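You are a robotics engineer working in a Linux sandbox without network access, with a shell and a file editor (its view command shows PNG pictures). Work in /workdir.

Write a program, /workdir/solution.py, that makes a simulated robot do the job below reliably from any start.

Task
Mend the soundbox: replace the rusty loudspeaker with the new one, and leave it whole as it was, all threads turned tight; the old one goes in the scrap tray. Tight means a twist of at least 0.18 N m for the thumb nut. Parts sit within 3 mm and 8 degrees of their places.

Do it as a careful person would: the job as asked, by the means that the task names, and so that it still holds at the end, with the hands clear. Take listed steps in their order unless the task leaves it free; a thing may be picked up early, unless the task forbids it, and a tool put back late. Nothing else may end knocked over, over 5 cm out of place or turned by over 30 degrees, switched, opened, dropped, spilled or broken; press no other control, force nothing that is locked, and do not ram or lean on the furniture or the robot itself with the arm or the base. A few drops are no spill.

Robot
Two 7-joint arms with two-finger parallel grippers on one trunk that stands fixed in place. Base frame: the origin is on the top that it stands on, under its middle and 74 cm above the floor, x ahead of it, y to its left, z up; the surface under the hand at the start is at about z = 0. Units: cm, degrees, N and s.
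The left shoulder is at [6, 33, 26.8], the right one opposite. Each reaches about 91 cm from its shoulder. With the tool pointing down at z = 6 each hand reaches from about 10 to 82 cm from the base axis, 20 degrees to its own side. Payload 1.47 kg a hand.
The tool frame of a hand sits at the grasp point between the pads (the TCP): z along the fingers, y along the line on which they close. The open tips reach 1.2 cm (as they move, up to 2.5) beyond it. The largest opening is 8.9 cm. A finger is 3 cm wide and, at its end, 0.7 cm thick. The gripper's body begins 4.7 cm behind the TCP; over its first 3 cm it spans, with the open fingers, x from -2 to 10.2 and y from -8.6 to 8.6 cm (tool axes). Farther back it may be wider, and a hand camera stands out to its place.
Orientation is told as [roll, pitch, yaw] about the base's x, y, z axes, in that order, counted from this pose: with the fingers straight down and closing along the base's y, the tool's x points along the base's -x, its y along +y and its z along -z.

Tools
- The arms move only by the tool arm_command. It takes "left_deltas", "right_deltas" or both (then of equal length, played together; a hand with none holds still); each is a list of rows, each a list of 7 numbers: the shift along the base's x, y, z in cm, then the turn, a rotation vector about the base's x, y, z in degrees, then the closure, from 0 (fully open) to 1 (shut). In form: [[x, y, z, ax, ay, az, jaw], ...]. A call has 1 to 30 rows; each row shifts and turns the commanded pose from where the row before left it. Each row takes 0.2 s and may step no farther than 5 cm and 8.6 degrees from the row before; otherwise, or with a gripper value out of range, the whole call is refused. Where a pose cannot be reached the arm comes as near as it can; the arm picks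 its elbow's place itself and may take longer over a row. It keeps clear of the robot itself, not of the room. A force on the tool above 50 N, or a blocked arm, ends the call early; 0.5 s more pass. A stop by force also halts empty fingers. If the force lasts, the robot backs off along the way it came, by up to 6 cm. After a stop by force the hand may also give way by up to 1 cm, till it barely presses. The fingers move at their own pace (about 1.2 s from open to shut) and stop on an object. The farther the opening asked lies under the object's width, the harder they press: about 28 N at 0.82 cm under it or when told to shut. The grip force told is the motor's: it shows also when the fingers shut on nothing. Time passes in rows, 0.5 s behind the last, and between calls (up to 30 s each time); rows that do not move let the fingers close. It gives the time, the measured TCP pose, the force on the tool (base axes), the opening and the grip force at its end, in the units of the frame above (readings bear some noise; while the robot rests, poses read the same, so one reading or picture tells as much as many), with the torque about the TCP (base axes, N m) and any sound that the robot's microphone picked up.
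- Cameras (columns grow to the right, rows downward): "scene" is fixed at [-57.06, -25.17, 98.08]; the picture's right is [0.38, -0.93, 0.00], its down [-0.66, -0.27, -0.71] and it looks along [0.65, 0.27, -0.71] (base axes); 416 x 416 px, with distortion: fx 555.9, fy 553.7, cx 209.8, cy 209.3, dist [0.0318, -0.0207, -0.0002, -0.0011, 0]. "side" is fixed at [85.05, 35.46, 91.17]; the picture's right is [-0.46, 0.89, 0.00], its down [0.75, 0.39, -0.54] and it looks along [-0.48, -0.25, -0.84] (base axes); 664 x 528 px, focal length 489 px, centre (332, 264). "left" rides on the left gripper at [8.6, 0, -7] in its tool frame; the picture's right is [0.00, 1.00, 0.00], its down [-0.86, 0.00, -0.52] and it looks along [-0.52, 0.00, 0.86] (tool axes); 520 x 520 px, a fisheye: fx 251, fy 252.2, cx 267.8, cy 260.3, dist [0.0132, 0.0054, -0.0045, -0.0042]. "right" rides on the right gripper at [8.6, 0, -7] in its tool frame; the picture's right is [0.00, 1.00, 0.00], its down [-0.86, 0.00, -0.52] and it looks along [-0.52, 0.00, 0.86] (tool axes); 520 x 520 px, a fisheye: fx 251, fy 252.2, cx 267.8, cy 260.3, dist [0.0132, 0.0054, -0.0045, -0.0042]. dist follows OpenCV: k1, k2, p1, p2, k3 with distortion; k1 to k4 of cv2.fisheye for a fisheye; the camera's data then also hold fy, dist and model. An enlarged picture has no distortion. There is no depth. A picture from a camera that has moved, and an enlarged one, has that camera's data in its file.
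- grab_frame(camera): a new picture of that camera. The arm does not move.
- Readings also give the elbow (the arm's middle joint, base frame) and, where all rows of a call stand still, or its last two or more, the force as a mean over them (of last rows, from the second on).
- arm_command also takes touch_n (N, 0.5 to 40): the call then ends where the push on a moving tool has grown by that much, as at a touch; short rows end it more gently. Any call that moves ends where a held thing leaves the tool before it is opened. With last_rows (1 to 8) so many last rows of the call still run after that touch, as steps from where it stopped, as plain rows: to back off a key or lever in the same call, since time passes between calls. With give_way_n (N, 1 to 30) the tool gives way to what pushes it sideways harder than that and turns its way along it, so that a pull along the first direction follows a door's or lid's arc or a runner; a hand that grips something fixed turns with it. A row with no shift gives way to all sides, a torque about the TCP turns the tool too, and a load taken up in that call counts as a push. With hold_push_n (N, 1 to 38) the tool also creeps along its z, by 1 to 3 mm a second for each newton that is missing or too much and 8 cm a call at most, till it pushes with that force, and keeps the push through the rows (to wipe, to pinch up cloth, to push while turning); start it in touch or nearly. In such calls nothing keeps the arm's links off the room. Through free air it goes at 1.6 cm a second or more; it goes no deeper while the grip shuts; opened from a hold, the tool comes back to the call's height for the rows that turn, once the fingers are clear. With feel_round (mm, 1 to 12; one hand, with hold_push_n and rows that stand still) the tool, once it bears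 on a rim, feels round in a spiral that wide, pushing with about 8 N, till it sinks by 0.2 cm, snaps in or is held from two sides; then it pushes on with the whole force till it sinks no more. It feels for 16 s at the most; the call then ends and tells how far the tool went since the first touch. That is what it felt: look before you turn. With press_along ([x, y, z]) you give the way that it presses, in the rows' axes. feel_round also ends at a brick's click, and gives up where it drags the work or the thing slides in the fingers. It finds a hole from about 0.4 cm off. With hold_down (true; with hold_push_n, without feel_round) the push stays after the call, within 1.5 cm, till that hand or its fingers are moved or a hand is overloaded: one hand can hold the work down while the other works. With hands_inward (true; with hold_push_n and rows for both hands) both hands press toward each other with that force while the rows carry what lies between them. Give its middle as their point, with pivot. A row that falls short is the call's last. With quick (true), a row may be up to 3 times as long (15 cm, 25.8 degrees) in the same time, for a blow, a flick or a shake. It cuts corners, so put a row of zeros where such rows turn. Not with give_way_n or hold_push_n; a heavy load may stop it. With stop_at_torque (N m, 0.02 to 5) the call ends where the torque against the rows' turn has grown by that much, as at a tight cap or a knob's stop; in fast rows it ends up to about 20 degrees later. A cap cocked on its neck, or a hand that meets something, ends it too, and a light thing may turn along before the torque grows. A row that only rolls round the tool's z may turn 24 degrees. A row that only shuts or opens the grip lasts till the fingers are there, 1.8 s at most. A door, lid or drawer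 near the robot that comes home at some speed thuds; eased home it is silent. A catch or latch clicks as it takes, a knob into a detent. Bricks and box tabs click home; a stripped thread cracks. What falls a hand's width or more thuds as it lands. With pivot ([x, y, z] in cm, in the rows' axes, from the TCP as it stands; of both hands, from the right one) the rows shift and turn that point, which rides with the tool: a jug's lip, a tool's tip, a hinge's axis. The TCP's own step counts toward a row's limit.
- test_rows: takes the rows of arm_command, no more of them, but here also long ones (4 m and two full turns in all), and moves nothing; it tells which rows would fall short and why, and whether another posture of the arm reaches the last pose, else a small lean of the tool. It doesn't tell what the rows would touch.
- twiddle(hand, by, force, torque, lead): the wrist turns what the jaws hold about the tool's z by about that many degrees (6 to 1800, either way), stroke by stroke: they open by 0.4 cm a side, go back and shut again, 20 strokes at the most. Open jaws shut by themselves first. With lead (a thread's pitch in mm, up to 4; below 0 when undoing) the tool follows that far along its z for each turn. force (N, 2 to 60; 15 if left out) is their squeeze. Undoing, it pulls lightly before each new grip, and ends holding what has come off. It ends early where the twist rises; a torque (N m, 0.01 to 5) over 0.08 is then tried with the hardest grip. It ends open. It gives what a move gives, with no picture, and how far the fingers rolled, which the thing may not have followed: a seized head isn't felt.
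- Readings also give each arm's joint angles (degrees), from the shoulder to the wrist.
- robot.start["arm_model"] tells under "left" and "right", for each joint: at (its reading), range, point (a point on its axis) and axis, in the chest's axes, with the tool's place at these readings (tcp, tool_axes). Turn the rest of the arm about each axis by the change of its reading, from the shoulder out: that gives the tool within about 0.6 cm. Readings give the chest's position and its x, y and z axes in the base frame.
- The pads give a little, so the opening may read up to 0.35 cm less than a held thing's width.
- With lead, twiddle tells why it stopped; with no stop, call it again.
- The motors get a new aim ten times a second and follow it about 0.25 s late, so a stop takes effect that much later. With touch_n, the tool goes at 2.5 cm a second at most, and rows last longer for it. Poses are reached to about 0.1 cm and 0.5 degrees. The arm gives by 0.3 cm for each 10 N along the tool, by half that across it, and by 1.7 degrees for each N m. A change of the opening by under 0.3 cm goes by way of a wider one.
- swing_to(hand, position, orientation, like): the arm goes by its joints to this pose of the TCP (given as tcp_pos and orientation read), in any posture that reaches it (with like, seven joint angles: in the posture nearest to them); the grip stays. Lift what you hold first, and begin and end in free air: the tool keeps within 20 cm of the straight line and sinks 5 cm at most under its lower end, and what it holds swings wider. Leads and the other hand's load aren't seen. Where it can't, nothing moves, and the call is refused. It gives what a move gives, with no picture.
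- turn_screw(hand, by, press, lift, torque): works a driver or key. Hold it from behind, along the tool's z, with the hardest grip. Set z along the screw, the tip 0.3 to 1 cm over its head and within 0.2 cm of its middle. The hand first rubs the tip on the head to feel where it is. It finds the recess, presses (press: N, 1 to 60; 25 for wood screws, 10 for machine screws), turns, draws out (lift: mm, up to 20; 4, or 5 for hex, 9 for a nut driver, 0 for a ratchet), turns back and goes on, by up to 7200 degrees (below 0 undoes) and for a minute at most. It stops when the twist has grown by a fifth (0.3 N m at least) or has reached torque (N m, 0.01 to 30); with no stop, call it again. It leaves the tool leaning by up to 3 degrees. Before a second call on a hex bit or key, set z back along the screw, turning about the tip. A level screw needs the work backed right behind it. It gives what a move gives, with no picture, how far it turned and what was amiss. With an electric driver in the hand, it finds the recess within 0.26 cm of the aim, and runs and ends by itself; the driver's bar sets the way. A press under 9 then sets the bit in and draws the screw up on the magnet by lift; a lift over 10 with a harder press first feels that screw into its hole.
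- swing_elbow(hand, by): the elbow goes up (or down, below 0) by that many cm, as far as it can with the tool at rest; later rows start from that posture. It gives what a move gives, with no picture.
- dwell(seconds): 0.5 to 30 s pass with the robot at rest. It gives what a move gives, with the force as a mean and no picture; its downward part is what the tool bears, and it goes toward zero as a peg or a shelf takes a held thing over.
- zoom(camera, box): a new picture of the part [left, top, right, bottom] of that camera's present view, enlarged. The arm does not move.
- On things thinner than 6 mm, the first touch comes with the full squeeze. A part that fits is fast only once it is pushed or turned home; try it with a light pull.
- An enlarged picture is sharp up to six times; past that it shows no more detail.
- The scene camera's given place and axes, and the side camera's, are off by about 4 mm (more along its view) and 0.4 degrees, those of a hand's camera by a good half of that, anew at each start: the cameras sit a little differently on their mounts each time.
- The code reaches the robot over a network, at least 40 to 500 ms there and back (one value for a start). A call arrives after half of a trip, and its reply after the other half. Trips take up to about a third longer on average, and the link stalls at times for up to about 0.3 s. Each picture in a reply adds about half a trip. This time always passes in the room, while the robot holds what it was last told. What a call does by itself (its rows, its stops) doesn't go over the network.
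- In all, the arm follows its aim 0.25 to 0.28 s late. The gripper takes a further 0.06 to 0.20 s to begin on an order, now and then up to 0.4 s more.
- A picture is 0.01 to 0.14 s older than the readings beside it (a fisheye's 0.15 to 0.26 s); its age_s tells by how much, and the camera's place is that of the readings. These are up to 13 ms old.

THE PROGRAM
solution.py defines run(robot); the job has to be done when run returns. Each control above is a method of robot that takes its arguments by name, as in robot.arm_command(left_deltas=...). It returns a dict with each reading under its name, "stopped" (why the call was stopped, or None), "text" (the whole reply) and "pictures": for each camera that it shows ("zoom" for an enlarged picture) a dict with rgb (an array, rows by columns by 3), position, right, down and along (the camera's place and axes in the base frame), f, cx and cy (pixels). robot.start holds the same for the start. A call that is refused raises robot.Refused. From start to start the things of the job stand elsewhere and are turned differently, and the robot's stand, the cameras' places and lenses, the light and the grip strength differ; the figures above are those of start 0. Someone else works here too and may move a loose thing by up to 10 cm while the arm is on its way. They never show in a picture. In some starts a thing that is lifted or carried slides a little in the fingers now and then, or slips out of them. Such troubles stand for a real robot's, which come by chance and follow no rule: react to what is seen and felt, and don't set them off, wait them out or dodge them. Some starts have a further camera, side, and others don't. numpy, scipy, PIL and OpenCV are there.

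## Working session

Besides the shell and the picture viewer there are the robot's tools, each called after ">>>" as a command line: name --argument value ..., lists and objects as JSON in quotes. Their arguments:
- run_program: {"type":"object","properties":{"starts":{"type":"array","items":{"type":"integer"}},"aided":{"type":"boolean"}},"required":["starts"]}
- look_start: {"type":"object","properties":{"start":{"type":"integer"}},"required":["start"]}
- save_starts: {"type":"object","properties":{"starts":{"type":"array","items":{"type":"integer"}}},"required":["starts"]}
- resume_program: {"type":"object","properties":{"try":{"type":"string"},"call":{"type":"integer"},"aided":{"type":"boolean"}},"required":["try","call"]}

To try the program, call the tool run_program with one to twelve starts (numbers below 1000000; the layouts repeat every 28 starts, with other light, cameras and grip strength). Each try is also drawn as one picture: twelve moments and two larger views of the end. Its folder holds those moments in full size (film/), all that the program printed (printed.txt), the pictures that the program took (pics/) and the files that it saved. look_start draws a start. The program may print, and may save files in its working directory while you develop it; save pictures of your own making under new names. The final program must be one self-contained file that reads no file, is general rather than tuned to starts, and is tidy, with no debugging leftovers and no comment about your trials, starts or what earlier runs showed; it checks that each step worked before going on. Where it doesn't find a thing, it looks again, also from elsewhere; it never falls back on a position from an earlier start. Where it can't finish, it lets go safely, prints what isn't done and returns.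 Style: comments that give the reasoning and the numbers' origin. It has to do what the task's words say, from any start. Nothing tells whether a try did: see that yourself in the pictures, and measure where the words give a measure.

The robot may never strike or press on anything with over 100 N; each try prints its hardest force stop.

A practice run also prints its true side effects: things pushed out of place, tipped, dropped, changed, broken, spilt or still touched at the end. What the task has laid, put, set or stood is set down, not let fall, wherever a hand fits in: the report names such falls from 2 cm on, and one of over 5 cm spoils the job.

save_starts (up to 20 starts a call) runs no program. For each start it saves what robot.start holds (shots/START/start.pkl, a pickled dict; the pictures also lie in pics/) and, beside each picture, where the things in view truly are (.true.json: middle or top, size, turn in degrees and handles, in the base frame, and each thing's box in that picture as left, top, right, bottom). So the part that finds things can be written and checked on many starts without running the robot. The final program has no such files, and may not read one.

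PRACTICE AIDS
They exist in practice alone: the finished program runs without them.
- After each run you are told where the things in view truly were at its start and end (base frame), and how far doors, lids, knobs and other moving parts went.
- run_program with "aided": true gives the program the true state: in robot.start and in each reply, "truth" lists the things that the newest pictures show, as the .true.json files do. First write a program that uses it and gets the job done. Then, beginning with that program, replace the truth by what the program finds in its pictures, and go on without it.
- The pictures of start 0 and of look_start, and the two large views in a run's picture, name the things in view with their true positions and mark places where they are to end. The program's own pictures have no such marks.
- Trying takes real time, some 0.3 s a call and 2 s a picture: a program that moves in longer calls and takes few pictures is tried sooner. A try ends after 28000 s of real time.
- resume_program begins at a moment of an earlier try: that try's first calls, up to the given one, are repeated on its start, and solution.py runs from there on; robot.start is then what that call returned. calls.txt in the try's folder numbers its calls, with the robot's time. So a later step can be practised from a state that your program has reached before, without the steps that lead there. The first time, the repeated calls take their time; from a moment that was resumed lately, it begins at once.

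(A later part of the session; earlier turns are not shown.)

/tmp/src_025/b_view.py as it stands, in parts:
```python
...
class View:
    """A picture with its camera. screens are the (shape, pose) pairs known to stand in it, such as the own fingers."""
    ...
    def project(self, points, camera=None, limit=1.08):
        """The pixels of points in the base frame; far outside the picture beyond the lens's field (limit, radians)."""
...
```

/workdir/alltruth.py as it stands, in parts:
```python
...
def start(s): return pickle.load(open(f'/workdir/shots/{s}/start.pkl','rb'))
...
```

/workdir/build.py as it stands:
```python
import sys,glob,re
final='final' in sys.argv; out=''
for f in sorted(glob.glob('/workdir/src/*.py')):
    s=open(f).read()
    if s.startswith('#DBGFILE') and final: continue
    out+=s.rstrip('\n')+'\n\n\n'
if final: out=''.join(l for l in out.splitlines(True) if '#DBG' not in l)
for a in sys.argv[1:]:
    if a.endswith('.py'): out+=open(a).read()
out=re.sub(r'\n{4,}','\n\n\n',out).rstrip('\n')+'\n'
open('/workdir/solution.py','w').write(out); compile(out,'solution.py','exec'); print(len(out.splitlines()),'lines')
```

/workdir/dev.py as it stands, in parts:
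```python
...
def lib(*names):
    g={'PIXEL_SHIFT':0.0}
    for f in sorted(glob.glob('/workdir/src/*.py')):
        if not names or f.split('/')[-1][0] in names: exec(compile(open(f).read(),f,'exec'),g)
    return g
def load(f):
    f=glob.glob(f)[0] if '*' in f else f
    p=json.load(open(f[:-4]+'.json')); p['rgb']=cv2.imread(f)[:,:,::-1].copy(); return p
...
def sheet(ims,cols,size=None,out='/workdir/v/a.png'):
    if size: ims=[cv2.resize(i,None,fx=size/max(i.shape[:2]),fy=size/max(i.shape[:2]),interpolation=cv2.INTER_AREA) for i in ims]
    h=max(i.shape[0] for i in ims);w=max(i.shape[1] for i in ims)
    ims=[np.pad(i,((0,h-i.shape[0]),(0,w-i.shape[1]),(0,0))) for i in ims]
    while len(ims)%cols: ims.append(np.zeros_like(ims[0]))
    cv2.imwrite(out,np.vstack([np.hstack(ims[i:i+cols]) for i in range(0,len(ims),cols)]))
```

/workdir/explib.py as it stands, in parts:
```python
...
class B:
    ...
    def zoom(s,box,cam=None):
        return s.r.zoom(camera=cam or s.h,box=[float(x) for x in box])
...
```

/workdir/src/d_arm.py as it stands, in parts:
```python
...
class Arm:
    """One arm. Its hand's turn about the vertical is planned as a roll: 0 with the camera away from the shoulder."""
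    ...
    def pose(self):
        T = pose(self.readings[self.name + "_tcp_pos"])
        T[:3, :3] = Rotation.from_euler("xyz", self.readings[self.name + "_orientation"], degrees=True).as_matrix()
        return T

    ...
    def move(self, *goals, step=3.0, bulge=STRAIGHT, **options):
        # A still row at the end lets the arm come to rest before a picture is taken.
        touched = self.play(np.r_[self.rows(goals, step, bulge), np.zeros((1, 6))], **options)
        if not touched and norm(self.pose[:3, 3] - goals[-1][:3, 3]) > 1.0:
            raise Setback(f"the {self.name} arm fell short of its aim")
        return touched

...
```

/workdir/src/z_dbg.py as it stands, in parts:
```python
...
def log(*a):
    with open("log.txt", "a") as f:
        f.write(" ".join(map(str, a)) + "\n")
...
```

View /workdir/v/a.png

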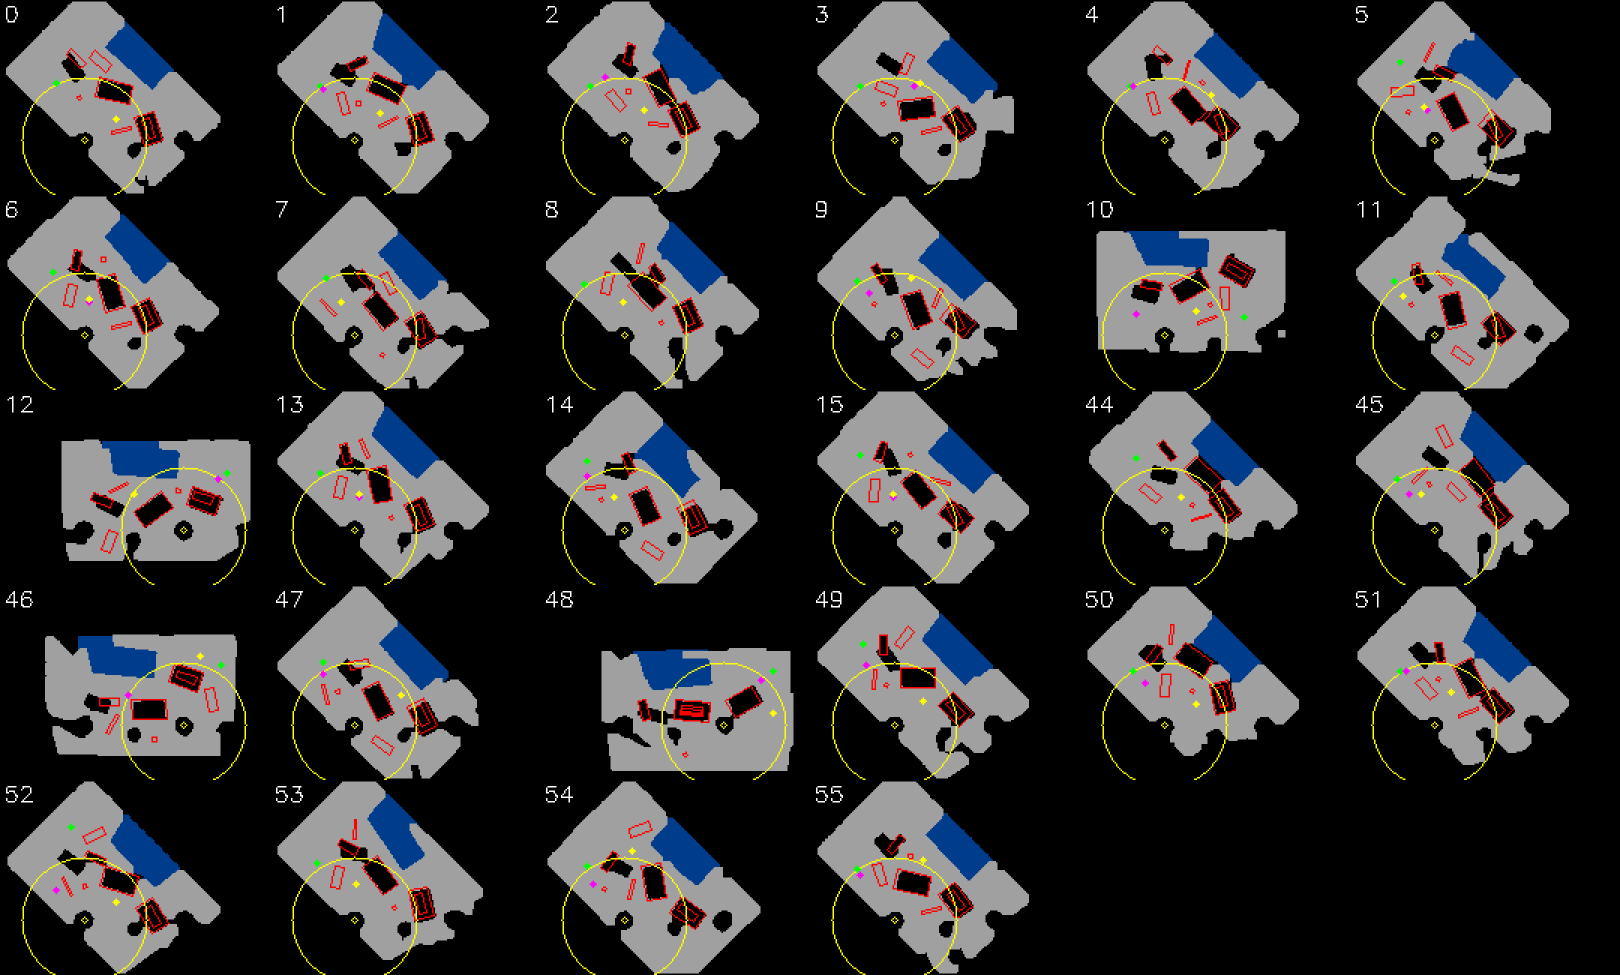

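>>> run_program --starts '[20,12,14,18]' --aided true

```text
start 20: the program ran to its end; ended at 853 s after 809 calls; force stops 0; side effects: none; picture: runs/030_start20/film.png
truly, at the start (base frame, cm): speaker panel middle [15.4, -11.9, 4.5], turned -94.0 degrees; new loudspeaker middle [15.7, 19.6, 2.5], turned -169.0 degrees; rear cover middle [15.4, -11.9, 5.7], turned -94.0 degrees; thumb nut middle [15.8, -6.0, 8.0], turned -94.0 degrees; thumb nut middle [15.0, -17.8, 8.0], turned -94.0 degrees; pod scrap top [22.0, -47.4, 0.4], turned -60.0 degrees; leaflet middle [39.5, -3.7, 13.3], turned -84.0 degrees; scrap tray middle [22.0, -47.4, 1.5], turned -60.0 degrees; spares board middle [11.9, 12.6, 0.8], turned -104.0 degrees
truly, at the end (base frame, cm): speaker panel middle [15.4, -11.9, 4.5], turned -94.0 degrees; new loudspeaker middle [15.7, 19.6, 2.5], turned -169.0 degrees; rear cover middle [15.3, -11.9, 5.8], turned -93.0 degrees; thumb nut middle [37.6, -61.3, 0.8], turned -153.0 degrees; thumb nut middle [15.0, -17.8, 8.0], turned -94.0 degrees; pod scrap top [22.0, -47.4, 0.4], turned -60.0 degrees; scrap tray middle [22.0, -47.4, 1.5], turned -60.0 degrees; leaflet middle [39.5, -3.7, 13.3], turned -84.0 degrees
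truly, parts that move: cooker lid turns from 0 (shut) to 95 (open) degrees: -0 at the start, -0 to -0 on the way, -0 at the end

start 12: the program ran to its end; ended at 641 s after 295 calls; force stops 0; side effects: none; picture: runs/030_start12/film.png
truly, at the start (base frame, cm): speaker panel middle [19.3, -13.2, 4.5], turned -54.0 degrees; new loudspeaker middle [25.6, 21.3, 2.8], turned -110.0 degrees; rear cover middle [19.3, -13.2, 5.7], turned -54.0 degrees; thumb nut middle [15.8, -8.4, 8.0], turned -54.0 degrees; thumb nut middle [22.8, -17.9, 8.0], turned -54.0 degrees; pod scrap top [25.1, -47.2, 0.4], turned -109.0 degrees; leaflet middle [50.9, -8.2, 13.3], turned -94.0 degrees; scrap tray middle [25.1, -47.2, 1.5], turned -109.0 degrees; spares board middle [22.0, 16.0, 0.8], turned -117.0 degrees
truly, at the end (base frame, cm): speaker panel middle [19.3, -13.2, 4.5], turned -54.0 degrees; new loudspeaker middle [25.6, 21.3, 2.8], turned -110.0 degrees; rear cover middle [19.3, -13.2, 5.8], turned -54.0 degrees; thumb nut middle [29.3, 1.9, 0.8], turned -12.0 degrees; thumb nut middle [22.8, -17.9, 8.0], turned -54.0 degrees; pod scrap top [25.1, -47.2, 0.4], turned -109.0 degrees; spares board middle [22.0, 16.0, 0.8], turned -117.0 degrees; leaflet middle [50.9, -8.2, 13.3], turned -94.0 degrees
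truly, parts that move: cooker lid turns from 0 (shut) to 95 (open) degrees: -0 at the start, -0 to -0 on the way, -0 at the end

start 14: the program ran to its end; ended at 978 s after 341 calls; force stops 0; side effects: none; picture: runs/030_start14/film.png
truly, at the start (base frame, cm): speaker panel middle [21.3, 18.9, 4.5], turned -158.0 degrees; new loudspeaker middle [50.2, 29.5, 2.1], turned -156.0 degrees; rear cover middle [21.3, 18.9, 5.7], turned -158.0 degrees; thumb nut middle [26.7, 21.1, 8.0], turned -158.0 degrees; thumb nut middle [15.8, 16.6, 8.0], turned -158.0 degrees; pod scrap top [12.0, -13.2, 0.4], turned -155.0 degrees; leaflet middle [48.7, 3.7, 13.3], turned -136.0 degrees; spares board middle [45.1, 37.7, 0.8], turned -105.0 degrees
truly, at the end (base frame, cm): speaker panel middle [21.3, 19.0, 4.5], turned -157.0 degrees; new loudspeaker middle [50.2, 29.5, 2.1], turned -156.0 degrees; rear cover middle [21.3, 19.0, 5.8], turned -157.0 degrees; thumb nut middle [29.3, 42.5, 0.8], turned 180.0 degrees; thumb nut middle [15.8, 16.7, 8.0], turned -157.0 degrees; pod scrap top [12.0, -13.2, 0.4], turned -155.0 degrees; spares board middle [45.1, 37.7, 0.8], turned -105.0 degrees; leaflet middle [48.7, 3.7, 13.3], turned -136.0 degrees

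start 18: the program ran to its end; ended at 983 s after 515 calls; force stops 0; side effects: none; picture: runs/030_start18/film.png
truly, at the start (base frame, cm): speaker panel middle [16.0, -10.3, 4.5], turned -89.0 degrees; new loudspeaker middle [21.4, 15.6, 2.6], turned -91.0 degrees; rear cover middle [16.0, -10.3, 5.7], turned -89.0 degrees; thumb nut middle [15.9, -4.4, 8.0], turned -89.0 degrees; thumb nut middle [16.1, -16.2, 8.0], turned -89.0 degrees; pod scrap top [37.3, -35.2, 0.4], turned -109.0 degrees; leaflet middle [47.8, 6.0, 13.3], turned -96.0 degrees; scrap tray middle [37.3, -35.2, 1.5], turned -109.0 degrees
truly, at the end (base frame, cm): speaker panel middle [16.0, -10.3, 4.5], turned -89.0 degrees; new loudspeaker middle [21.4, 15.6, 2.6], turned -91.0 degrees; rear cover middle [15.9, -10.3, 5.8], turned -88.0 degrees; thumb nut middle [16.1, -16.2, 8.0], turned -89.0 degrees; pod scrap top [37.3, -35.2, 0.4], turned -109.0 degrees
truly, parts that move: cooker lid turns from 0 (shut) to 95 (open) degrees: -0 at the start, -0 to -0 on the way, -0 at the end
FAILED
```

```bash
cd /workdir; for s in 20 12 14 18; do echo == $s $(grep -c cannot runs/030_start$s/log.txt) $(grep -c " swi " runs/030_start$s/log.txt) emax $(grep -o " e -\?[0-9]* j" runs/030_start$s/log.txt | awk '{v=$2<0?-$2:$2; if(v>m)m=v} END{print m}'); grep "SETBACK\|TRUTH found\|TRUTH stood\|DROPPED" runs/030_start$s/log.txt | sed 's/stopped in row.*hand)://' | cut -c1-80 | uniq -c | head -22; done
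```

```text
== 20 456 3 emax 21
      1 DROPPED 45
      1 TRUTH found [([43.4, -71.0, 1.2], 90)] seen [43.44 -70.85 1.46] 23
      1 SETBACK the place is out of reach
      1 TRUTH found [([43.4, -71.0, 1.2], 90)] seen [43.66 -71.14 1.12] 92
      1 TRUTH stood [([37.0, -60.8, 0.8], 0)] seen [36.95 -60.76 0.76] 3
      1 DROPPED 45
      1 TRUTH found [([40.3, -71.2, 1.1], 47)] seen [40.19 -71.29 1.11] 47
      1 TRUTH stood [([39.7, -67.7, 0.8], 0)] seen [39.76 -67.68 0.95] 0
      1 DROPPED 45
      1 TRUTH found [([42.7, -71.5, 1.2], 90)] seen [42.94 -71.80 1.08] 92
      1 TRUTH stood [([37.6, -61.3, 0.8], 0)] seen [37.56 -61.30 0.76] 3
== 12 25 2 emax 29
      1 DROPPED 45
      1 TRUTH found [([33.2, 10.3, 0.8], 0)] seen [33.09 10.06 0.25] 13
      1 TRUTH stood [([32.0, 9.9, 0.8], 0)] seen [31.96 9.94 0.95] 0
      1 DROPPED 45
      1 TRUTH found [([35.6, 14.4, 0.8], 180)] seen [35.64 14.28 0.06] 8
      1 SETBACK the right arm was stopped:  the held thing left the tool; the commanded 
      1 TRUTH found [([29.8, 1.7, 1.1], 47)] seen [29.92 1.78 1.13] 48
      1 TRUTH stood [([30.0, 10.1, 0.8], 0)] seen [29.96 10.05 0.95] 0
      1 DROPPED 45
      1 TRUTH found [([35.4, 13.4, 0.8], 180)] seen [35.43 13.31 0.05] 3
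      1 TRUTH stood [([29.3, 1.9, 0.8], 0)] seen [29.29 1.83 0.95] 0
== 14 0 2 emax 21
      1 DROPPED 45
      1 TRUTH found [([45.6, 62.0, 0.8], 180)] seen [45.56 61.98 0.43] 2
      1 TRUTH stood [([29.2, 42.4, 0.8], 0)] seen [29.14 42.49 0.95] 0
      1 DROPPED 45
      1 TRUTH found [([52.8, 57.7, 1.2], 90)] seen [53.09 57.65 1.21] 92
      1 TRUTH stood [([29.4, 42.6, 0.8], 0)] seen [29.25 42.56 0.73] 2
      1 DROPPED 45
      1 TRUTH found [([41.7, 62.3, 0.8], 180)] seen [41.66 62.36 0.48] 2
      1 TRUTH stood [([29.3, 42.5, 0.8], 0)] seen [29.25 42.57 0.95] 0
== 18 0 2 emax 26
      1 DROPPED 45
     10 SETBACK the thumb nut is nowhere to be seen
```

View /workdir/runs/030_start18/film.png

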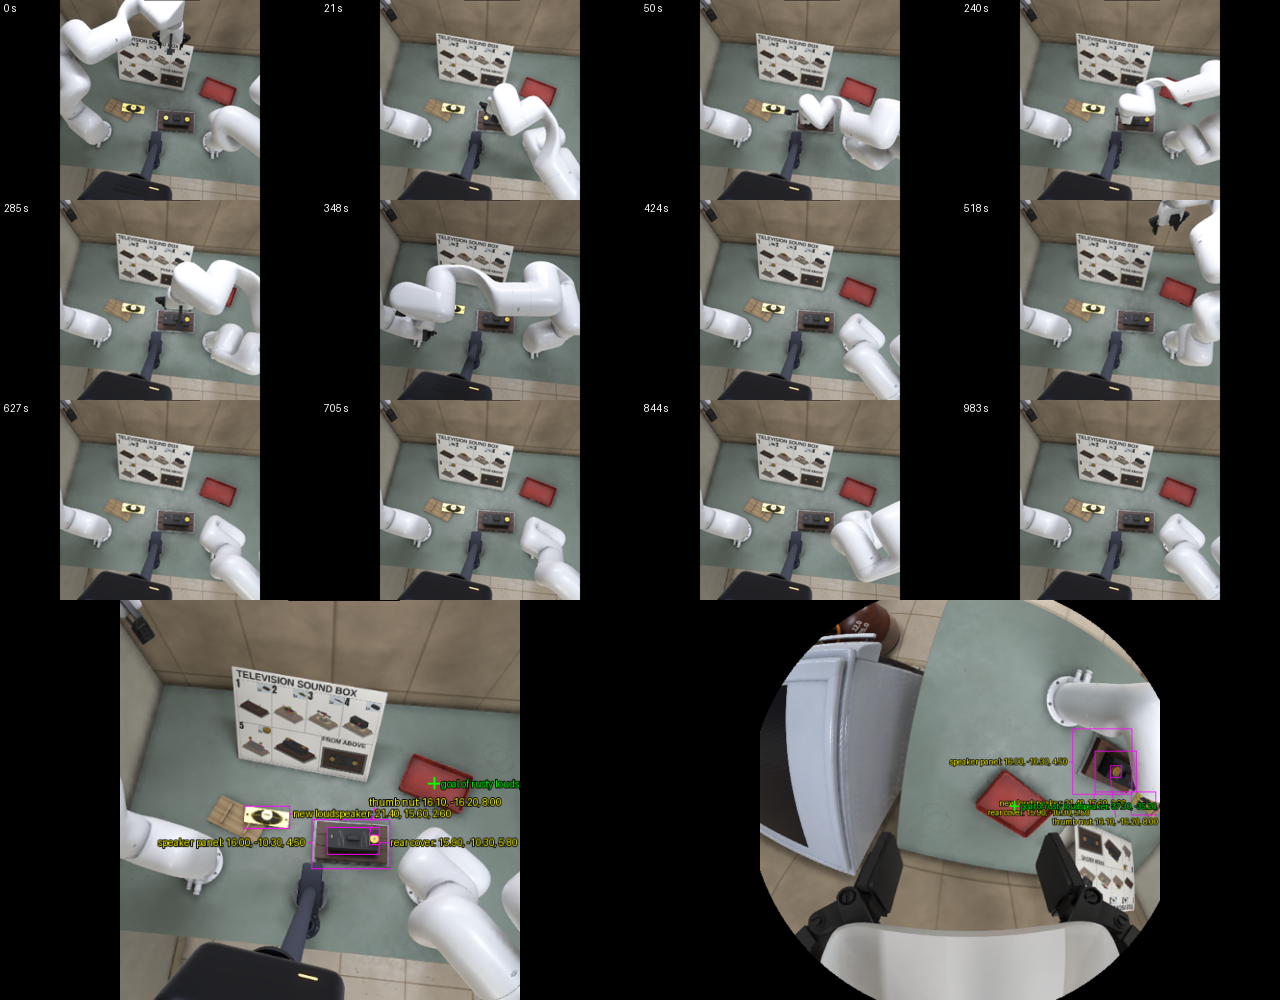

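```bash
cd /workdir; python3 build.py; rm -rf /tmp/src_031; cp -r src /tmp/src_031
```

```text
1541 lines
```

>>> run_program --starts '[68,70,74,76,61,66,67,71,72,73,75,79]'

```text
start 68: the program ran to its end; ended at 1337 s after 350 calls; force stops 0; side effects: none; picture: runs/031_start68/film.png
truly, at the start (base frame, cm): speaker panel middle [19.3, -13.2, 4.5], turned -54.0 degrees; new loudspeaker middle [25.6, 21.3, 2.8], turned -110.0 degrees; rear cover middle [19.3, -13.2, 5.7], turned -54.0 degrees; thumb nut middle [15.8, -8.4, 8.0], turned -54.0 degrees; thumb nut middle [22.8, -17.9, 8.0], turned -54.0 degrees; pod scrap top [25.1, -47.2, 0.4], turned -109.0 degrees; leaflet middle [50.9, -8.2, 13.3], turned -95.0 degrees; scrap tray middle [25.1, -47.2, 1.5], turned -109.0 degrees; spares board middle [22.0, 16.0, 0.8], turned -117.0 degrees
truly, at the end (base frame, cm): speaker panel middle [19.1, -13.3, 4.5], turned -54.0 degrees; new loudspeaker middle [19.1, -13.3, 4.3], turned -54.0 degrees; rear cover middle [19.1, -13.3, 5.7], turned -55.0 degrees; thumb nut middle [15.7, -8.6, 8.0], turned 160.0 degrees; thumb nut middle [22.6, -18.1, 8.0], turned 70.0 degrees; rusty loudspeaker middle [25.2, -47.0, 2.0], turned 71.0 degrees; pod scrap top [25.1, -47.2, 0.4], turned -109.0 degrees; leaflet middle [50.9, -8.2, 13.3], turned -95.0 degrees; scrap tray middle [25.1, -47.2, 1.5], turned -109.0 degrees; spares board middle [22.0, 16.0, 0.8], turned -117.0 degrees
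truly, parts that move: cooker lid turns from 0 (shut) to 95 (open) degrees: -0 at the start, -0 to -0 on the way, -0 at the end
The soundbox is mended.

start 70: the program ran to its end; ended at 1407 s after 423 calls; force stops 0; side effects: none; picture: runs/031_start70/film.png
truly, at the start (base frame, cm): speaker panel middle [21.3, 18.9, 4.5], turned -158.0 degrees; new loudspeaker middle [50.2, 29.5, 2.1], turned -156.0 degrees; rear cover middle [21.3, 18.9, 5.7], turned -158.0 degrees; thumb nut middle [26.7, 21.1, 8.0], turned -158.0 degrees; thumb nut middle [15.8, 16.6, 8.0], turned -158.0 degrees; pod scrap top [12.0, -13.2, 0.4], turned -155.0 degrees; leaflet middle [48.7, 3.7, 13.3], turned -136.0 degrees; spares board middle [45.1, 37.7, 0.8], turned -105.0 degrees
truly, at the end (base frame, cm): speaker panel middle [21.0, 19.5, 4.5], turned -161.0 degrees; new loudspeaker middle [21.0, 19.6, 4.3], turned -161.0 degrees; clamp strap middle [21.0, 19.5, 6.4], turned -161.0 degrees; rear cover middle [21.0, 19.6, 5.7], turned -161.0 degrees; thumb nut middle [26.6, 21.4, 8.0], turned 87.0 degrees; thumb nut middle [15.4, 17.6, 8.0], turned -133.0 degrees; rusty loudspeaker middle [13.5, -12.5, 2.0], turned 25.0 degrees; pod scrap top [12.0, -13.2, 0.4], turned -155.0 degrees; leaflet middle [48.7, 3.7, 13.3], turned -136.0 degrees; scrap tray middle [12.0, -13.2, 1.5], turned -155.0 degrees
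Trying to fit the rear cover: the rear cover can't be made out in the hand.
Trying to fit the rear cover: the left arm was stopped: stopped in row 1 (left hand): the held thing left the tool; the commanded pose is now the measured one.
The soundbox is mended.

start 74: the program ran to its end; ended at 1389 s after 353 calls; force stops 0; side effects: none; picture: runs/031_start74/film.png
truly, at the start (base frame, cm): speaker panel middle [16.0, -10.3, 4.5], turned -89.0 degrees; new loudspeaker middle [21.4, 15.6, 2.6], turned -91.0 degrees; rear cover middle [16.0, -10.3, 5.7], turned -89.0 degrees; thumb nut middle [15.9, -4.4, 8.0], turned -89.0 degrees; thumb nut middle [16.1, -16.2, 8.0], turned -89.0 degrees; pod scrap top [37.3, -35.2, 0.4], turned -109.0 degrees; scrap tray middle [37.3, -35.2, 1.5], turned -109.0 degrees; leaflet middle [47.8, 6.1, 13.3], turned -96.0 degrees
truly, at the end (base frame, cm): speaker panel middle [15.9, -10.4, 4.5], turned -89.0 degrees; new loudspeaker middle [16.0, -10.4, 4.3], turned -89.0 degrees; rear cover middle [15.9, -10.4, 5.7], turned -89.0 degrees; thumb nut middle [15.8, -4.5, 8.0], turned 156.0 degrees; thumb nut middle [16.0, -16.3, 8.0], turned 112.0 degrees; rusty loudspeaker middle [37.4, -35.3, 2.0], turned -109.0 degrees; pod scrap top [37.3, -35.2, 0.4], turned -109.0 degrees; scrap tray middle [37.3, -35.2, 1.5], turned -109.0 degrees; leaflet middle [47.8, 6.1, 13.3], turned -96.0 degrees
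The soundbox is mended.

start 76: the program ran to its end; ended at 1826 s after 544 calls; force stops 0; side effects: none; picture: runs/031_start76/film.png
truly, at the start (base frame, cm): speaker panel middle [15.4, -11.9, 4.5], turned -94.0 degrees; new loudspeaker middle [15.7, 19.6, 2.5], turned -169.0 degrees; rear cover middle [15.4, -11.9, 5.7], turned -94.0 degrees; thumb nut middle [15.8, -6.0, 8.0], turned -94.0 degrees; thumb nut middle [15.0, -17.8, 8.0], turned -94.0 degrees; pod scrap top [22.0, -47.4, 0.4], turned -60.0 degrees; leaflet middle [39.5, -3.7, 13.3], turned -84.0 degrees; scrap tray middle [22.0, -47.4, 1.5], turned -60.0 degrees
truly, at the end (base frame, cm): speaker panel middle [15.5, -11.0, 4.5], turned -94.0 degrees; new loudspeaker middle [15.4, -10.9, 4.3], turned -94.0 degrees; rear cover middle [15.4, -10.9, 5.7], turned -94.0 degrees; thumb nut middle [15.9, -5.1, 8.0], turned 146.0 degrees; thumb nut middle [15.0, -16.8, 8.0], turned 132.0 degrees; rusty loudspeaker middle [22.1, -47.5, 2.0], turned 121.0 degrees; pod scrap top [22.0, -47.4, 0.4], turned -60.0 degrees; leaflet middle [39.5, -3.7, 13.3], turned -84.0 degrees; spares board middle [11.9, 12.6, 0.8], turned -104.0 degrees; scrap tray middle [22.0, -47.4, 1.5], turned -60.0 degrees
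Trying to take off the clamp strap: something is in the way under the clamp strap.
Trying to fit the thumb nut: the thumb nut did not come tight.
Trying to fit the thumb nut: the thumb nut did not come tight.
The soundbox is mended.

start 61: the program ran to its end; ended at 1460 s after 349 calls; force stops 0; side effects: none; picture: runs/031_start61/film.png
truly, at the start (base frame, cm): speaker panel middle [24.7, 20.2, 4.5], turned -153.0 degrees; new loudspeaker middle [50.4, 26.2, 1.6], turned 65.0 degrees; rear cover middle [24.7, 20.2, 5.7], turned -153.0 degrees; thumb nut middle [29.9, 22.8, 8.0], turned -153.0 degrees; thumb nut middle [19.4, 17.5, 8.0], turned -153.0 degrees; pod scrap top [11.9, -9.7, 0.4], turned -134.0 degrees; leaflet middle [52.7, 2.9, 13.3], turned -129.0 degrees; spares board middle [46.1, 37.9, 0.8], turned -130.0 degrees; scrap tray middle [11.9, -9.7, 1.5], turned -134.0 degrees
truly, at the end (base frame, cm): speaker panel middle [24.5, 20.2, 4.5], turned -153.0 degrees; new loudspeaker middle [24.5, 20.3, 4.3], turned 27.0 degrees; rear cover middle [24.5, 20.3, 5.7], turned -153.0 degrees; thumb nut middle [29.8, 22.9, 8.0], turned -70.0 degrees; thumb nut middle [19.3, 17.6, 8.0], turned 115.0 degrees; rusty loudspeaker middle [12.7, -9.1, 2.0], turned 46.0 degrees; pod scrap top [11.9, -9.7, 0.4], turned -134.0 degrees; leaflet middle [52.7, 2.9, 13.3], turned -129.0 degrees; scrap tray middle [11.9, -9.7, 1.5], turned -134.0 degrees; spares board middle [46.1, 37.9, 0.8], turned -130.0 degrees
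The soundbox is mended.

start 66: the program ran to its end; ended at 1234 s after 356 calls; force stops 0; side effects: none; picture: runs/031_start66/film.png
truly, at the start (base frame, cm): speaker panel middle [38.1, 16.0, 4.5], turned -62.0 degrees; new loudspeaker middle [39.5, 41.0, 2.0], turned -98.0 degrees; rear cover middle [38.1, 16.0, 5.7], turned -62.0 degrees; thumb nut middle [35.3, 21.2, 8.0], turned -62.0 degrees; thumb nut middle [40.9, 10.8, 8.0], turned -62.0 degrees; pod scrap top [48.1, -15.2, 0.4], turned -120.0 degrees; leaflet middle [61.7, 24.8, 13.3], turned -92.0 degrees; spares board middle [33.1, 45.8, 0.8], turned -108.0 degrees; scrap tray middle [48.1, -15.2, 1.5], turned -120.0 degrees
truly, at the end (base frame, cm): speaker panel middle [38.0, 16.0, 4.5], turned -61.0 degrees; new loudspeaker middle [38.0, 16.0, 4.3], turned -62.0 degrees; clamp strap middle [38.0, 16.0, 6.4], turned -61.0 degrees; rear cover middle [38.0, 15.9, 5.7], turned -61.0 degrees; thumb nut middle [35.1, 21.2, 8.0], turned 5.0 degrees; thumb nut middle [40.8, 10.8, 8.0], turned 26.0 degrees; rusty loudspeaker middle [48.1, -15.3, 2.0], turned -120.0 degrees; pod scrap top [48.1, -15.2, 0.4], turned -120.0 degrees; leaflet middle [61.7, 24.8, 13.3], turned -92.0 degrees; spares board middle [33.1, 45.8, 0.8], turned -108.0 degrees
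The soundbox is mended.

start 67: the program ran to its end; ended at 1379 s after 354 calls; force stops 0; side effects: none; picture: runs/031_start67/film.png
truly, at the start (base frame, cm): speaker panel middle [22.2, 20.2, 4.5], turned -166.0 degrees; new loudspeaker middle [46.2, 43.4, 3.2], turned -171.0 degrees; rear cover middle [22.2, 20.2, 5.7], turned -166.0 degrees; thumb nut middle [27.9, 21.6, 8.0], turned -166.0 degrees; thumb nut middle [16.5, 18.7, 8.0], turned -166.0 degrees; pod scrap top [10.1, -10.0, 0.4], turned -137.0 degrees; leaflet middle [50.6, 6.6, 13.3], turned -131.0 degrees; spares board middle [42.7, 42.1, 0.8], turned -146.0 degrees
truly, at the end (base frame, cm): speaker panel middle [22.0, 17.2, 4.5], turned -152.0 degrees; new loudspeaker middle [22.1, 17.2, 4.3], turned -152.0 degrees; clamp strap middle [22.0, 17.3, 6.4], turned -152.0 degrees; rear cover middle [22.0, 17.2, 5.7], turned -152.0 degrees; thumb nut middle [27.2, 20.0, 8.0], turned -68.0 degrees; thumb nut middle [16.8, 14.4, 8.0], turned -167.0 degrees; rusty loudspeaker middle [10.1, -9.9, 2.0], turned 43.0 degrees; pod scrap top [10.1, -10.0, 0.4], turned -137.0 degrees; leaflet middle [50.6, 6.6, 13.3], turned -131.0 degrees; scrap tray middle [10.1, -10.0, 1.5], turned -137.0 degrees
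Trying to take off the thumb nut: the thumb nut did not come off.
The soundbox is mended.

start 71: the program ran to its end; ended at 1534 s after 401 calls; force stops 0; side effects: none; picture: runs/031_start71/film.png
truly, at the start (base frame, cm): speaker panel middle [32.3, 16.6, 4.5], turned -142.0 degrees; new loudspeaker middle [58.0, 41.7, 2.4], turned 160.0 degrees; rear cover middle [32.3, 16.6, 5.7], turned -142.0 degrees; thumb nut middle [37.0, 20.2, 8.0], turned -142.0 degrees; thumb nut middle [27.7, 12.9, 8.0], turned -142.0 degrees; pod scrap top [15.0, -8.3, 0.4], turned -131.0 degrees; leaflet middle [50.4, -10.4, 13.3], turned -131.0 degrees; spares board middle [50.6, 35.7, 0.8], turned -157.0 degrees; scrap tray middle [15.0, -8.3, 1.5], turned -131.0 degrees
truly, at the end (base frame, cm): speaker panel middle [31.6, 16.8, 4.5], turned -138.0 degrees; new loudspeaker middle [31.7, 16.8, 4.3], turned -138.0 degrees; clamp strap middle [31.6, 16.9, 6.4], turned -138.0 degrees; rear cover middle [31.6, 16.8, 5.7], turned -138.0 degrees; thumb nut middle [36.0, 20.8, 8.0], turned -98.0 degrees; thumb nut middle [27.3, 12.9, 8.0], turned 82.0 degrees; rusty loudspeaker middle [15.2, -8.1, 2.0], turned 49.0 degrees; pod scrap top [15.0, -8.3, 0.4], turned -131.0 degrees; leaflet middle [50.4, -10.4, 13.3], turned -131.0 degrees; scrap tray middle [15.0, -8.3, 1.5], turned -131.0 degrees; spares board middle [50.6, 35.7, 0.8], turned -157.0 degrees
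Trying to take off the thumb nut: the left arm was stopped: stopped in row 2 (left hand): the held thing left the tool; the commanded pose is now the measured one.
The soundbox is mended.

start 72: the program ran to its end; ended at 1455 s after 691 calls; force stops 0; side effects: none; picture: runs/031_start72/film.png
truly, at the start (base frame, cm): speaker panel middle [42.1, 7.2, 4.5], turned -135.0 degrees; new loudspeaker middle [58.5, 31.0, 1.6], turned 40.0 degrees; rear cover middle [42.1, 7.2, 5.7], turned -135.0 degrees; thumb nut middle [46.2, 11.4, 8.0], turned -135.0 degrees; thumb nut middle [38.0, 3.0, 8.0], turned -135.0 degrees; pod scrap top [21.3, -7.4, 0.4], turned -144.0 degrees; leaflet middle [56.0, -5.9, 13.3], turned -133.0 degrees; spares board middle [42.4, 33.3, 0.8], turned -107.0 degrees; scrap tray middle [21.3, -7.4, 1.5], turned -144.0 degrees
truly, at the end (base frame, cm): speaker panel middle [42.0, 7.2, 4.5], turned -135.0 degrees; new loudspeaker middle [41.9, 7.2, 4.4], turned -135.0 degrees; clamp strap middle [50.0, 39.0, 1.6], turned 172.0 degrees; rear cover middle [30.0, 42.1, 2.9], turned -129.0 degrees; thumb nut middle [28.1, 22.0, 0.8], turned -28.0 degrees; thumb nut middle [22.1, 13.8, 0.8], turned -127.0 degrees; rusty loudspeaker middle [21.3, -7.5, 2.0], turned 36.0 degrees; pod scrap top [21.3, -7.4, 0.4], turned -144.0 degrees; scrap tray middle [21.3, -7.4, 1.5], turned -144.0 degrees
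Trying to fit the clamp strap: the left arm was stopped: stopped in row 10 (left hand): the held thing left the tool; the commanded pose is now the measured one.
Trying to fit the clamp strap: the clamp strap is nowhere to be seen.
Trying to fit the clamp strap: the clamp strap is nowhere to be seen.
Trying to fit the clamp strap: the clamp strap is nowhere to be seen.
Trying to fit the clamp strap: the clamp strap is nowhere to be seen.
Trying to fit the clamp strap: the clamp strap is nowhere to be seen.
Trying to fit the clamp strap: the clamp strap is nowhere to be seen.
Trying to fit the clamp strap: the clamp strap is nowhere to be seen.
Trying to fit the clamp strap: the clamp strap is nowhere to be seen.
Trying to fit the clamp strap: the clamp strap is nowhere to be seen.
Trying to fit the clamp strap: the clamp strap is nowhere to be seen.
Trying to fit the clamp strap: the clamp strap is nowhere to be seen.
Not done: fit the clamp strap; fit the rear cover; fit the thumb nut; fit the thumb nut.

start 73: the program ran to its end; ended at 1322 s after 325 calls; force stops 0; side effects: none; picture: runs/031_start73/film.png
truly, at the start (base frame, cm): speaker panel middle [40.2, 4.5, 4.5], turned -141.0 degrees; new loudspeaker middle [30.4, 18.5, 1.6], turned -134.0 degrees; rear cover middle [40.2, 4.5, 5.7], turned -141.0 degrees; thumb nut middle [44.8, 8.2, 8.0], turned -141.0 degrees; thumb nut middle [35.6, 0.8, 8.0], turned -141.0 degrees; pod scrap top [18.4, -8.1, 0.4], turned -140.0 degrees; leaflet middle [58.0, -5.1, 13.3], turned -135.0 degrees; spares board middle [53.1, 32.2, 0.8], turned -128.0 degrees; scrap tray middle [18.4, -8.1, 1.5], turned -140.0 degrees
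truly, at the end (base frame, cm): speaker panel middle [39.9, 4.9, 4.5], turned -139.0 degrees; new loudspeaker middle [39.8, 4.9, 4.3], turned -139.0 degrees; clamp strap middle [39.8, 4.9, 6.4], turned -139.0 degrees; rear cover middle [39.8, 5.0, 5.7], turned -139.0 degrees; thumb nut middle [44.3, 8.8, 8.0], turned 23.0 degrees; thumb nut middle [35.4, 1.1, 8.0], turned -6.0 degrees; rusty loudspeaker middle [18.4, -8.2, 2.0], turned 40.0 degrees; pod scrap top [18.4, -8.1, 0.4], turned -140.0 degrees; leaflet middle [58.0, -5.1, 13.3], turned -135.0 degrees; scrap tray middle [18.4, -8.1, 1.5], turned -140.0 degrees
The soundbox is mended.

start 75: the program ran to its end; ended at 1530 s after 358 calls; force stops 0; side effects: none; picture: runs/031_start75/film.png
truly, at the start (base frame, cm): speaker panel middle [21.7, 17.0, 4.5], turned -154.0 degrees; new loudspeaker middle [46.4, 29.5, 2.4], turned 98.0 degrees; rear cover middle [21.7, 17.0, 5.7], turned -154.0 degrees; thumb nut middle [27.1, 19.5, 8.0], turned -154.0 degrees; thumb nut middle [16.4, 14.4, 8.0], turned -154.0 degrees; pod scrap top [10.5, -13.1, 0.4], turned -153.0 degrees; leaflet middle [50.9, -3.6, 13.3], turned -139.0 degrees; spares board middle [40.7, 36.0, 0.8], turned -140.0 degrees
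truly, at the end (base frame, cm): speaker panel middle [21.6, 17.2, 4.5], turned -154.0 degrees; new loudspeaker middle [21.7, 17.2, 4.3], turned 26.0 degrees; clamp strap middle [21.6, 17.1, 6.4], turned -154.0 degrees; rear cover middle [21.6, 17.2, 5.7], turned -154.0 degrees; thumb nut middle [27.0, 19.8, 8.0], turned -9.0 degrees; thumb nut middle [16.3, 14.6, 8.0], turned 60.0 degrees; rusty loudspeaker middle [11.4, -12.6, 2.0], turned 27.0 degrees; pod scrap top [10.5, -13.1, 0.4], turned -153.0 degrees; scrap tray middle [10.5, -13.1, 1.5], turned -153.0 degrees; leaflet middle [50.9, -3.6, 13.3], turned -139.0 degrees; spares board middle [40.7, 36.0, 0.8], turned -140.0 degrees
Trying to fit the clamp strap: the left arm was stopped: stopped in row 3 (left hand): the held thing left the tool; the commanded pose is now the measured one.
The soundbox is mended.

start 79: the program ran to its end; ended at 1379 s after 341 calls; force stops 0; side effects: none; picture: runs/031_start79/film.png
truly, at the start (base frame, cm): speaker panel middle [37.2, 9.0, 4.5], turned -153.0 degrees; new loudspeaker middle [54.4, 29.2, 1.6], turned 6.0 degrees; rear cover middle [37.2, 9.0, 5.7], turned -153.0 degrees; thumb nut middle [42.5, 11.7, 8.0], turned -153.0 degrees; thumb nut middle [32.0, 6.3, 8.0], turned -153.0 degrees; pod scrap top [18.3, -8.6, 0.4], turned -139.0 degrees; leaflet middle [54.6, -7.3, 13.3], turned -133.0 degrees; spares board middle [52.4, 41.1, 0.8], turned -140.0 degrees; scrap tray middle [18.3, -8.6, 1.5], turned -139.0 degrees
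truly, at the end (base frame, cm): speaker panel middle [37.2, 9.0, 4.5], turned -153.0 degrees; new loudspeaker middle [37.2, 9.1, 4.3], turned -153.0 degrees; clamp strap middle [37.2, 9.0, 6.4], turned -153.0 degrees; rear cover middle [37.2, 9.0, 5.7], turned -153.0 degrees; thumb nut middle [42.5, 11.7, 8.0], turned -55.0 degrees; thumb nut middle [32.0, 6.4, 8.0], turned 62.0 degrees; rusty loudspeaker middle [18.3, -8.7, 2.0], turned 41.0 degrees; pod scrap top [18.3, -8.6, 0.4], turned -139.0 degrees; leaflet middle [54.6, -7.3, 13.3], turned -133.0 degrees; scrap tray middle [18.3, -8.6, 1.5], turned -139.0 degrees
The soundbox is mended.
```

```bash
cd /workdir; python3 summ.py 031 | cut -c1-260; grep -h label runs/031_*/log.txt | tr '\n' ' '; grep -A16 -m1 "left the tool" runs/031_start72/log.txt | cut -c1-140
```

```text
031_start61 miss nn jam 1 rolled [2233, 1, 2127, 1] badfits 1 j3 52 j7 170 F4 cannot 0 slides low 67pan:0.68/0.85
031_start66 miss  jam 1 rolled [2227, 1, 2198, 2] badfits 1 j3 103 j7 163 F2 cannot 0 slides takenut[-0.2,0.2,0.1,0.5] fit strap[-0.1,0.1,0.0,0.4] low 34Hstr:0.65/0.00
031_start67 miss  jam 0 rolled [2243, 1, 2234, 10] badfits 1 j3 56 j7 168 F12 cannot 0 slides low
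031_start68 miss sn jam 1 rolled [2273, 0, 2147, 54, 0] badfits 1 j3 82 j7 172 F3 cannot 0 slides low 75nut:0.67/0.97
031_start70 miss nnnnnnn jam 0 rolled [2184, 1, 2252, 1] badfits 1 j3 49 j7 162 F4 cannot 0 slides low
031_start71 miss ssnn jam 0 rolled [2244, 1, 2235, 1] badfits 0 j3 65 j7 172 F3 cannot 0 slides takenut[-0.2,0.0,0.2,-0.2] fit strap[-0.0,-0.1,-0.4,0.0] low
031_start72 miss  jam 1 rolled [] badfits 168 j3 37 j7 156 F2 cannot 0 slides low 47pan:0.97/0.59
031_start73 miss  jam 0 rolled [2217, 1, 2213, 1] badfits 0 j3 118 j7 148 F2 cannot 0 slides low 18nut:0.69/0.78
031_start74 miss n jam 1 rolled [2239, 2, 2215, 1] badfits 0 j3 63 j7 172 F3 cannot 4 slides low
031_start75 miss nn jam 0 rolled [2249, 111, 1, 2220, 0] badfits 0 j3 53 j7 169 F3 cannot 0 slides takenut[-0.3,0.2,3.7,0.3] low
031_start76 miss nnnnnnnnnnnnnnnn jam 2 rolled [2176, 1, 2442, 1] badfits 0 j3 125 j7 172 F2 cannot 7 slides low
031_start79 miss sn jam 0 rolled [2256, 1, 2176, 1] badfits 0 j3 39 j7 157 F3 cannot 0 slides low
   label [0.35 0.78]    label [0.93 0.41]    label [0.78 0.28]    label [0.89 0.38]    label [0.82 0.33]    label [0.35 0.92]    label [0.40 0.89]    label [0.92 0.37]    label [0.95 0.36]    label [0.38 0.75]    label [0.93 0.37]    label [0.38 0.89] 901 l arm 18  [47.31 28.93 14.21] [-0.2, 0.3, -155.8] F [-0.6, 0.3, 0.1] gap 0.0 e 0 j -3 30 stopped in row 10 (left hand): the held thing l
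SETBACK the left arm was stopped: stopped in row 10 (left hand): the held thing left the tool; the commanded pose is now the measured one
902 l arm 3  [47.33 29.20 19.52] [-0.2, 0.3, -155.6] F [-0.4, 0.2, -0.4] gap 0.0 e 0 j -3 30  
903 l arm 2  [47.33 29.20 19.52] [-0.2, 0.3, -155.6] F [-0.1, 0.8, -0.3] gap 0.0 e 0 j -3 30  
905 l arm 1  [47.32 29.20 19.50] [-0.2, -0.2, -155.6] F [0.4, 0.3, 0.7] gap 8.87 e 0 j -3 30  
   fit 57  clamp strap [30.17 10.13 5.82] yaw 135.7 tilt 2.4 edges 0.12 col 0.78
   fit 58  clamp strap [33.10 6.60 1.67] yaw 168.2 tilt 24.6 edges 0.04 col 0.62
   fit 59  clamp strap [26.30 2.45 -0.09] yaw 20.7 tilt 3.2 edges 0.20 col 0.51
   fit 60  clamp strap [14.49 -4.69 1.41] yaw 159.0 tilt 43.4 edges 0.29 col 0.63
   fit 61  clamp strap [13.73 -12.27 0.14] yaw 36.8 tilt 0.9 edges 0.07 col 0.63
914 l arm 8  [47.26 29.14 39.00] [-0.2, -0.2, -155.6] F [0.0, 0.1, -0.4] gap 8.87 e 0 j -2 30  
921 l arm 30  [6.07 -2.98 38.98] [0.3, 0.4, -20.6] F [-0.5, -0.4, -0.1] gap 8.87 e -3 j 12 -116  
922 l arm 1  [6.11 -2.95 38.99] [0.2, 0.4, -20.4] F [0.0, -0.3, -0.5] gap 8.87 e -3 j 12 -115  
   fit 62  clamp strap [27.34 1.79 0.22] yaw 126.8 tilt 7.3 edges 0.22 col 0.69
   fit 63  clamp strap [58.29 3.62 0.86] yaw 28.3 tilt 13.4 edges 0.21 col 0.77
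932 l arm 30  [37.97 20.20 39.08] [0.0, -0.5, -157.3] F [0.0, -0.2, 0.1] gap 8.87 e -2 j 9 40  
933 l arm 3  [40.20 21.92 39.06] [0.0, -0.5, -142.8] F [-0.6, 0.3, 0.9] gap 8.87 e -2 j 10 51  
```

```bash
cd /workdir; grep -n "left the tool\|time" runs/031_start72/calls.txt | head -3; awk '$0 ~ / 90[0-9]\./' runs/031_start72/calls.txt | cut -c1-100 | head -12; ls runs/031_start72/pics | grep "left.png" | head -20 | tr '\n' ' '; cat t_search.py | head -30; cat tile.py
```

```text
216 900.6 s arm_command
217 901.9 s arm_command
218 903.1 s arm_command
219 905.3 s arm_command
220 905.6 s grab_frame
221 906.3 s zoom
222 907.0 s zoom
223 907.7 s grab_frame
224 908.4 s zoom
225 908.8 s grab_frame
226 909.3 s zoom
000_left.png 006_left.png 058_left.png 097_left.png 122_left.png 147_left.png 226_left.png 244_left.png 258_left.png 264_left.png 269_left.png 274_left.png 279_left.png 285_left.png 292_left.png 303_left.png 306_left.png 311_left.png 316_left.png 321_left.png from dev import *
from alltruth import truth,start
import time
g=lib('a','b','c'); globals().update(g)
things={'speaker panel':make_panel(),'new loudspeaker':make_speaker('new','brass'),'scrap tray':make_tray()}
cover=make_cover()
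def views(s):
    ps=dict(start(s)['pictures'])
    for c in('left','right'):
        f=sorted(glob.glob(f'runs/012_start{s}/pics/*_{c}.png'))
        if f: ps[c.upper()]=load(f[-1])
    for cam,p in ps.items():
        v=View(p)
        if cam.lower() in('left','right'): v.screens=[(hand_shape(8.85),v.camera@inv(CAMERA_MOUNT))]
        yield cam,v
for s in map(int,sys.argv[1:]):
    th=truth(s); vs=list(views(s)); t0=time.time(); line=f'{s}'
    for k,t in things.items():
        line+=' |'
        for cam,v in vs:
            for sc,T in search(v,t,(35,0),62,count=2):
                if k in th: d=norm(T[:2,3]-th[k]['centre'][:2]); ok=d<3.5 and abs(wrap(yaw_of(T)-th[k]['yaw'],180))<25
                else: ok=None
                if k=='new loudspeaker': T2,e=best_fit(v,t,leanings(v,t,T)[::3],LOOSE)
                else: T2,e=best_fit(v,t,[T],FLAT,[(cover,T@pose((0,0,2.8)))] if k=='speaker panel' else [])
                line+=f" {cam[:2]}{'' if ok else '?' if ok is None else '!'}{sc*100:.0f}/{e*100:.0f}"
    print(line,f'{time.time()-t0:.0f}s')
import sys,cv2,numpy as np
# tile.py out cols size files...
out=sys.argv[1]; n=int(sys.argv[2]); S=int(sys.argv[3]); ims=[]
for f in sys.argv[4:]:
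    im=cv2.imread(f)
    k=S/max(im.shape[:2]); im=cv2.resize(im,None,fx=k,fy=k,interpolation=cv2.INTER_AREA if k<1 else cv2.INTER_CUBIC)
    c=np.zeros((S,S,3),np.uint8); c[:im.shape[0],:im.shape[1]]=im[:S,:S]
    p=f.split('/')
    cv2.putText(c,(p[1] if len(p)>2 else '')+' '+p[-1][:-4],(5,16),0,0.5,(0,255,255),1); ims.append(c)
while len(ims)%n: ims.append(np.zeros_like(ims[0]))
cv2.imwrite(out,np.vstack([np.hstack(ims[i:i+n]) for i in range(0,len(ims),n)]))
```

```bash
cd /workdir; python3 - <<'EOF'
from dev import *
g=lib('a','b','c'); ims=[]
for n in ('226','258'):
    p=load(f'runs/031_start72/pics/{n}_left.png'); v=g['View'](p); q=v.project(np.array([50,39,1.6])).astype(int); print(q)
    im=p['rgb'][:,:,::-1].copy(); ims.append(im)
    ims.append(cv2.resize(np.pad(im,((70,70),(70,70),(0,0)))[q[1]:q[1]+140,q[0]:q[0]+140],(520,520),interpolation=cv2.INTER_CUBIC))
sheet(ims,4,400)
EOF
```

```text
[412 157]
[461 285]
```

View /workdir/v/a.png

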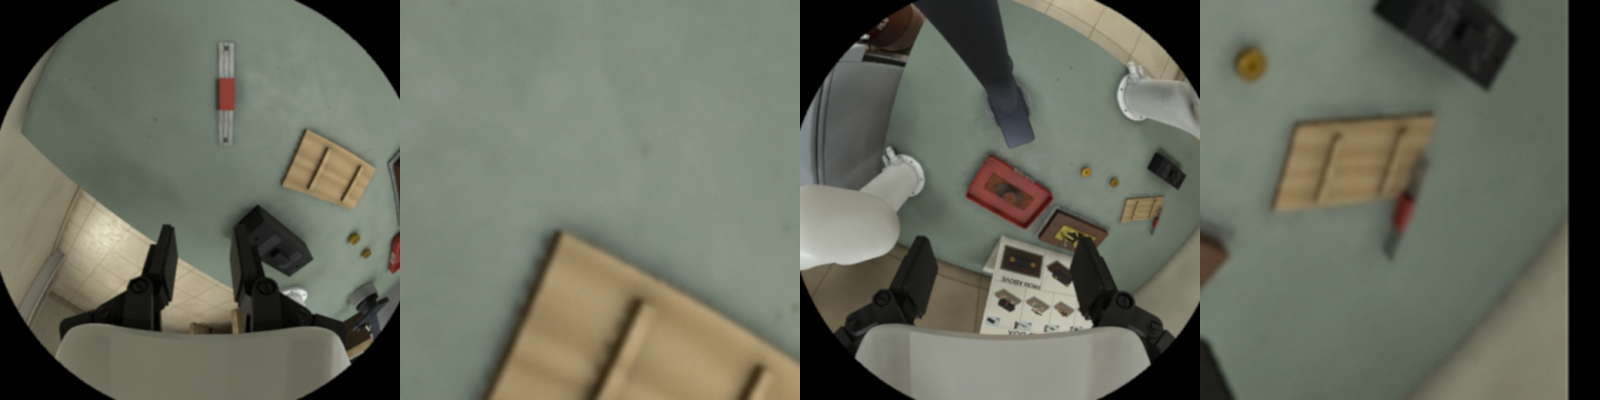

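```bash
cd /workdir; cat > run_x.py <<'EOF'

def run(robot):
    readings = dict(robot.start); robot.start.setdefault("arm_model", {"left": {"point": [[6, 33]]}})
    arm = Arm(robot, readings, "left")
    for goal in (pose((47.3, 29.2, 19.5), -155.6), pose((47, 38, 19), -170), pose((50, 39, 14), -100)):
        arm.move(goal)
        r = robot.grab_frame(camera="left"); v = View(r["pictures"]["left"], np.zeros(3)); q = v.project(np.array([50, 39, 1.6]))
        robot.zoom(camera="left", box=[float(x) for x in np.clip(np.r_[q - 100, q + 100], 0, 520)])
        log([t for t in r["truth"] if "strap" in t["name"] or "spares" in t["name"]])
EOF
python3 build.py run_x.py
```

```text
1551 lines
```

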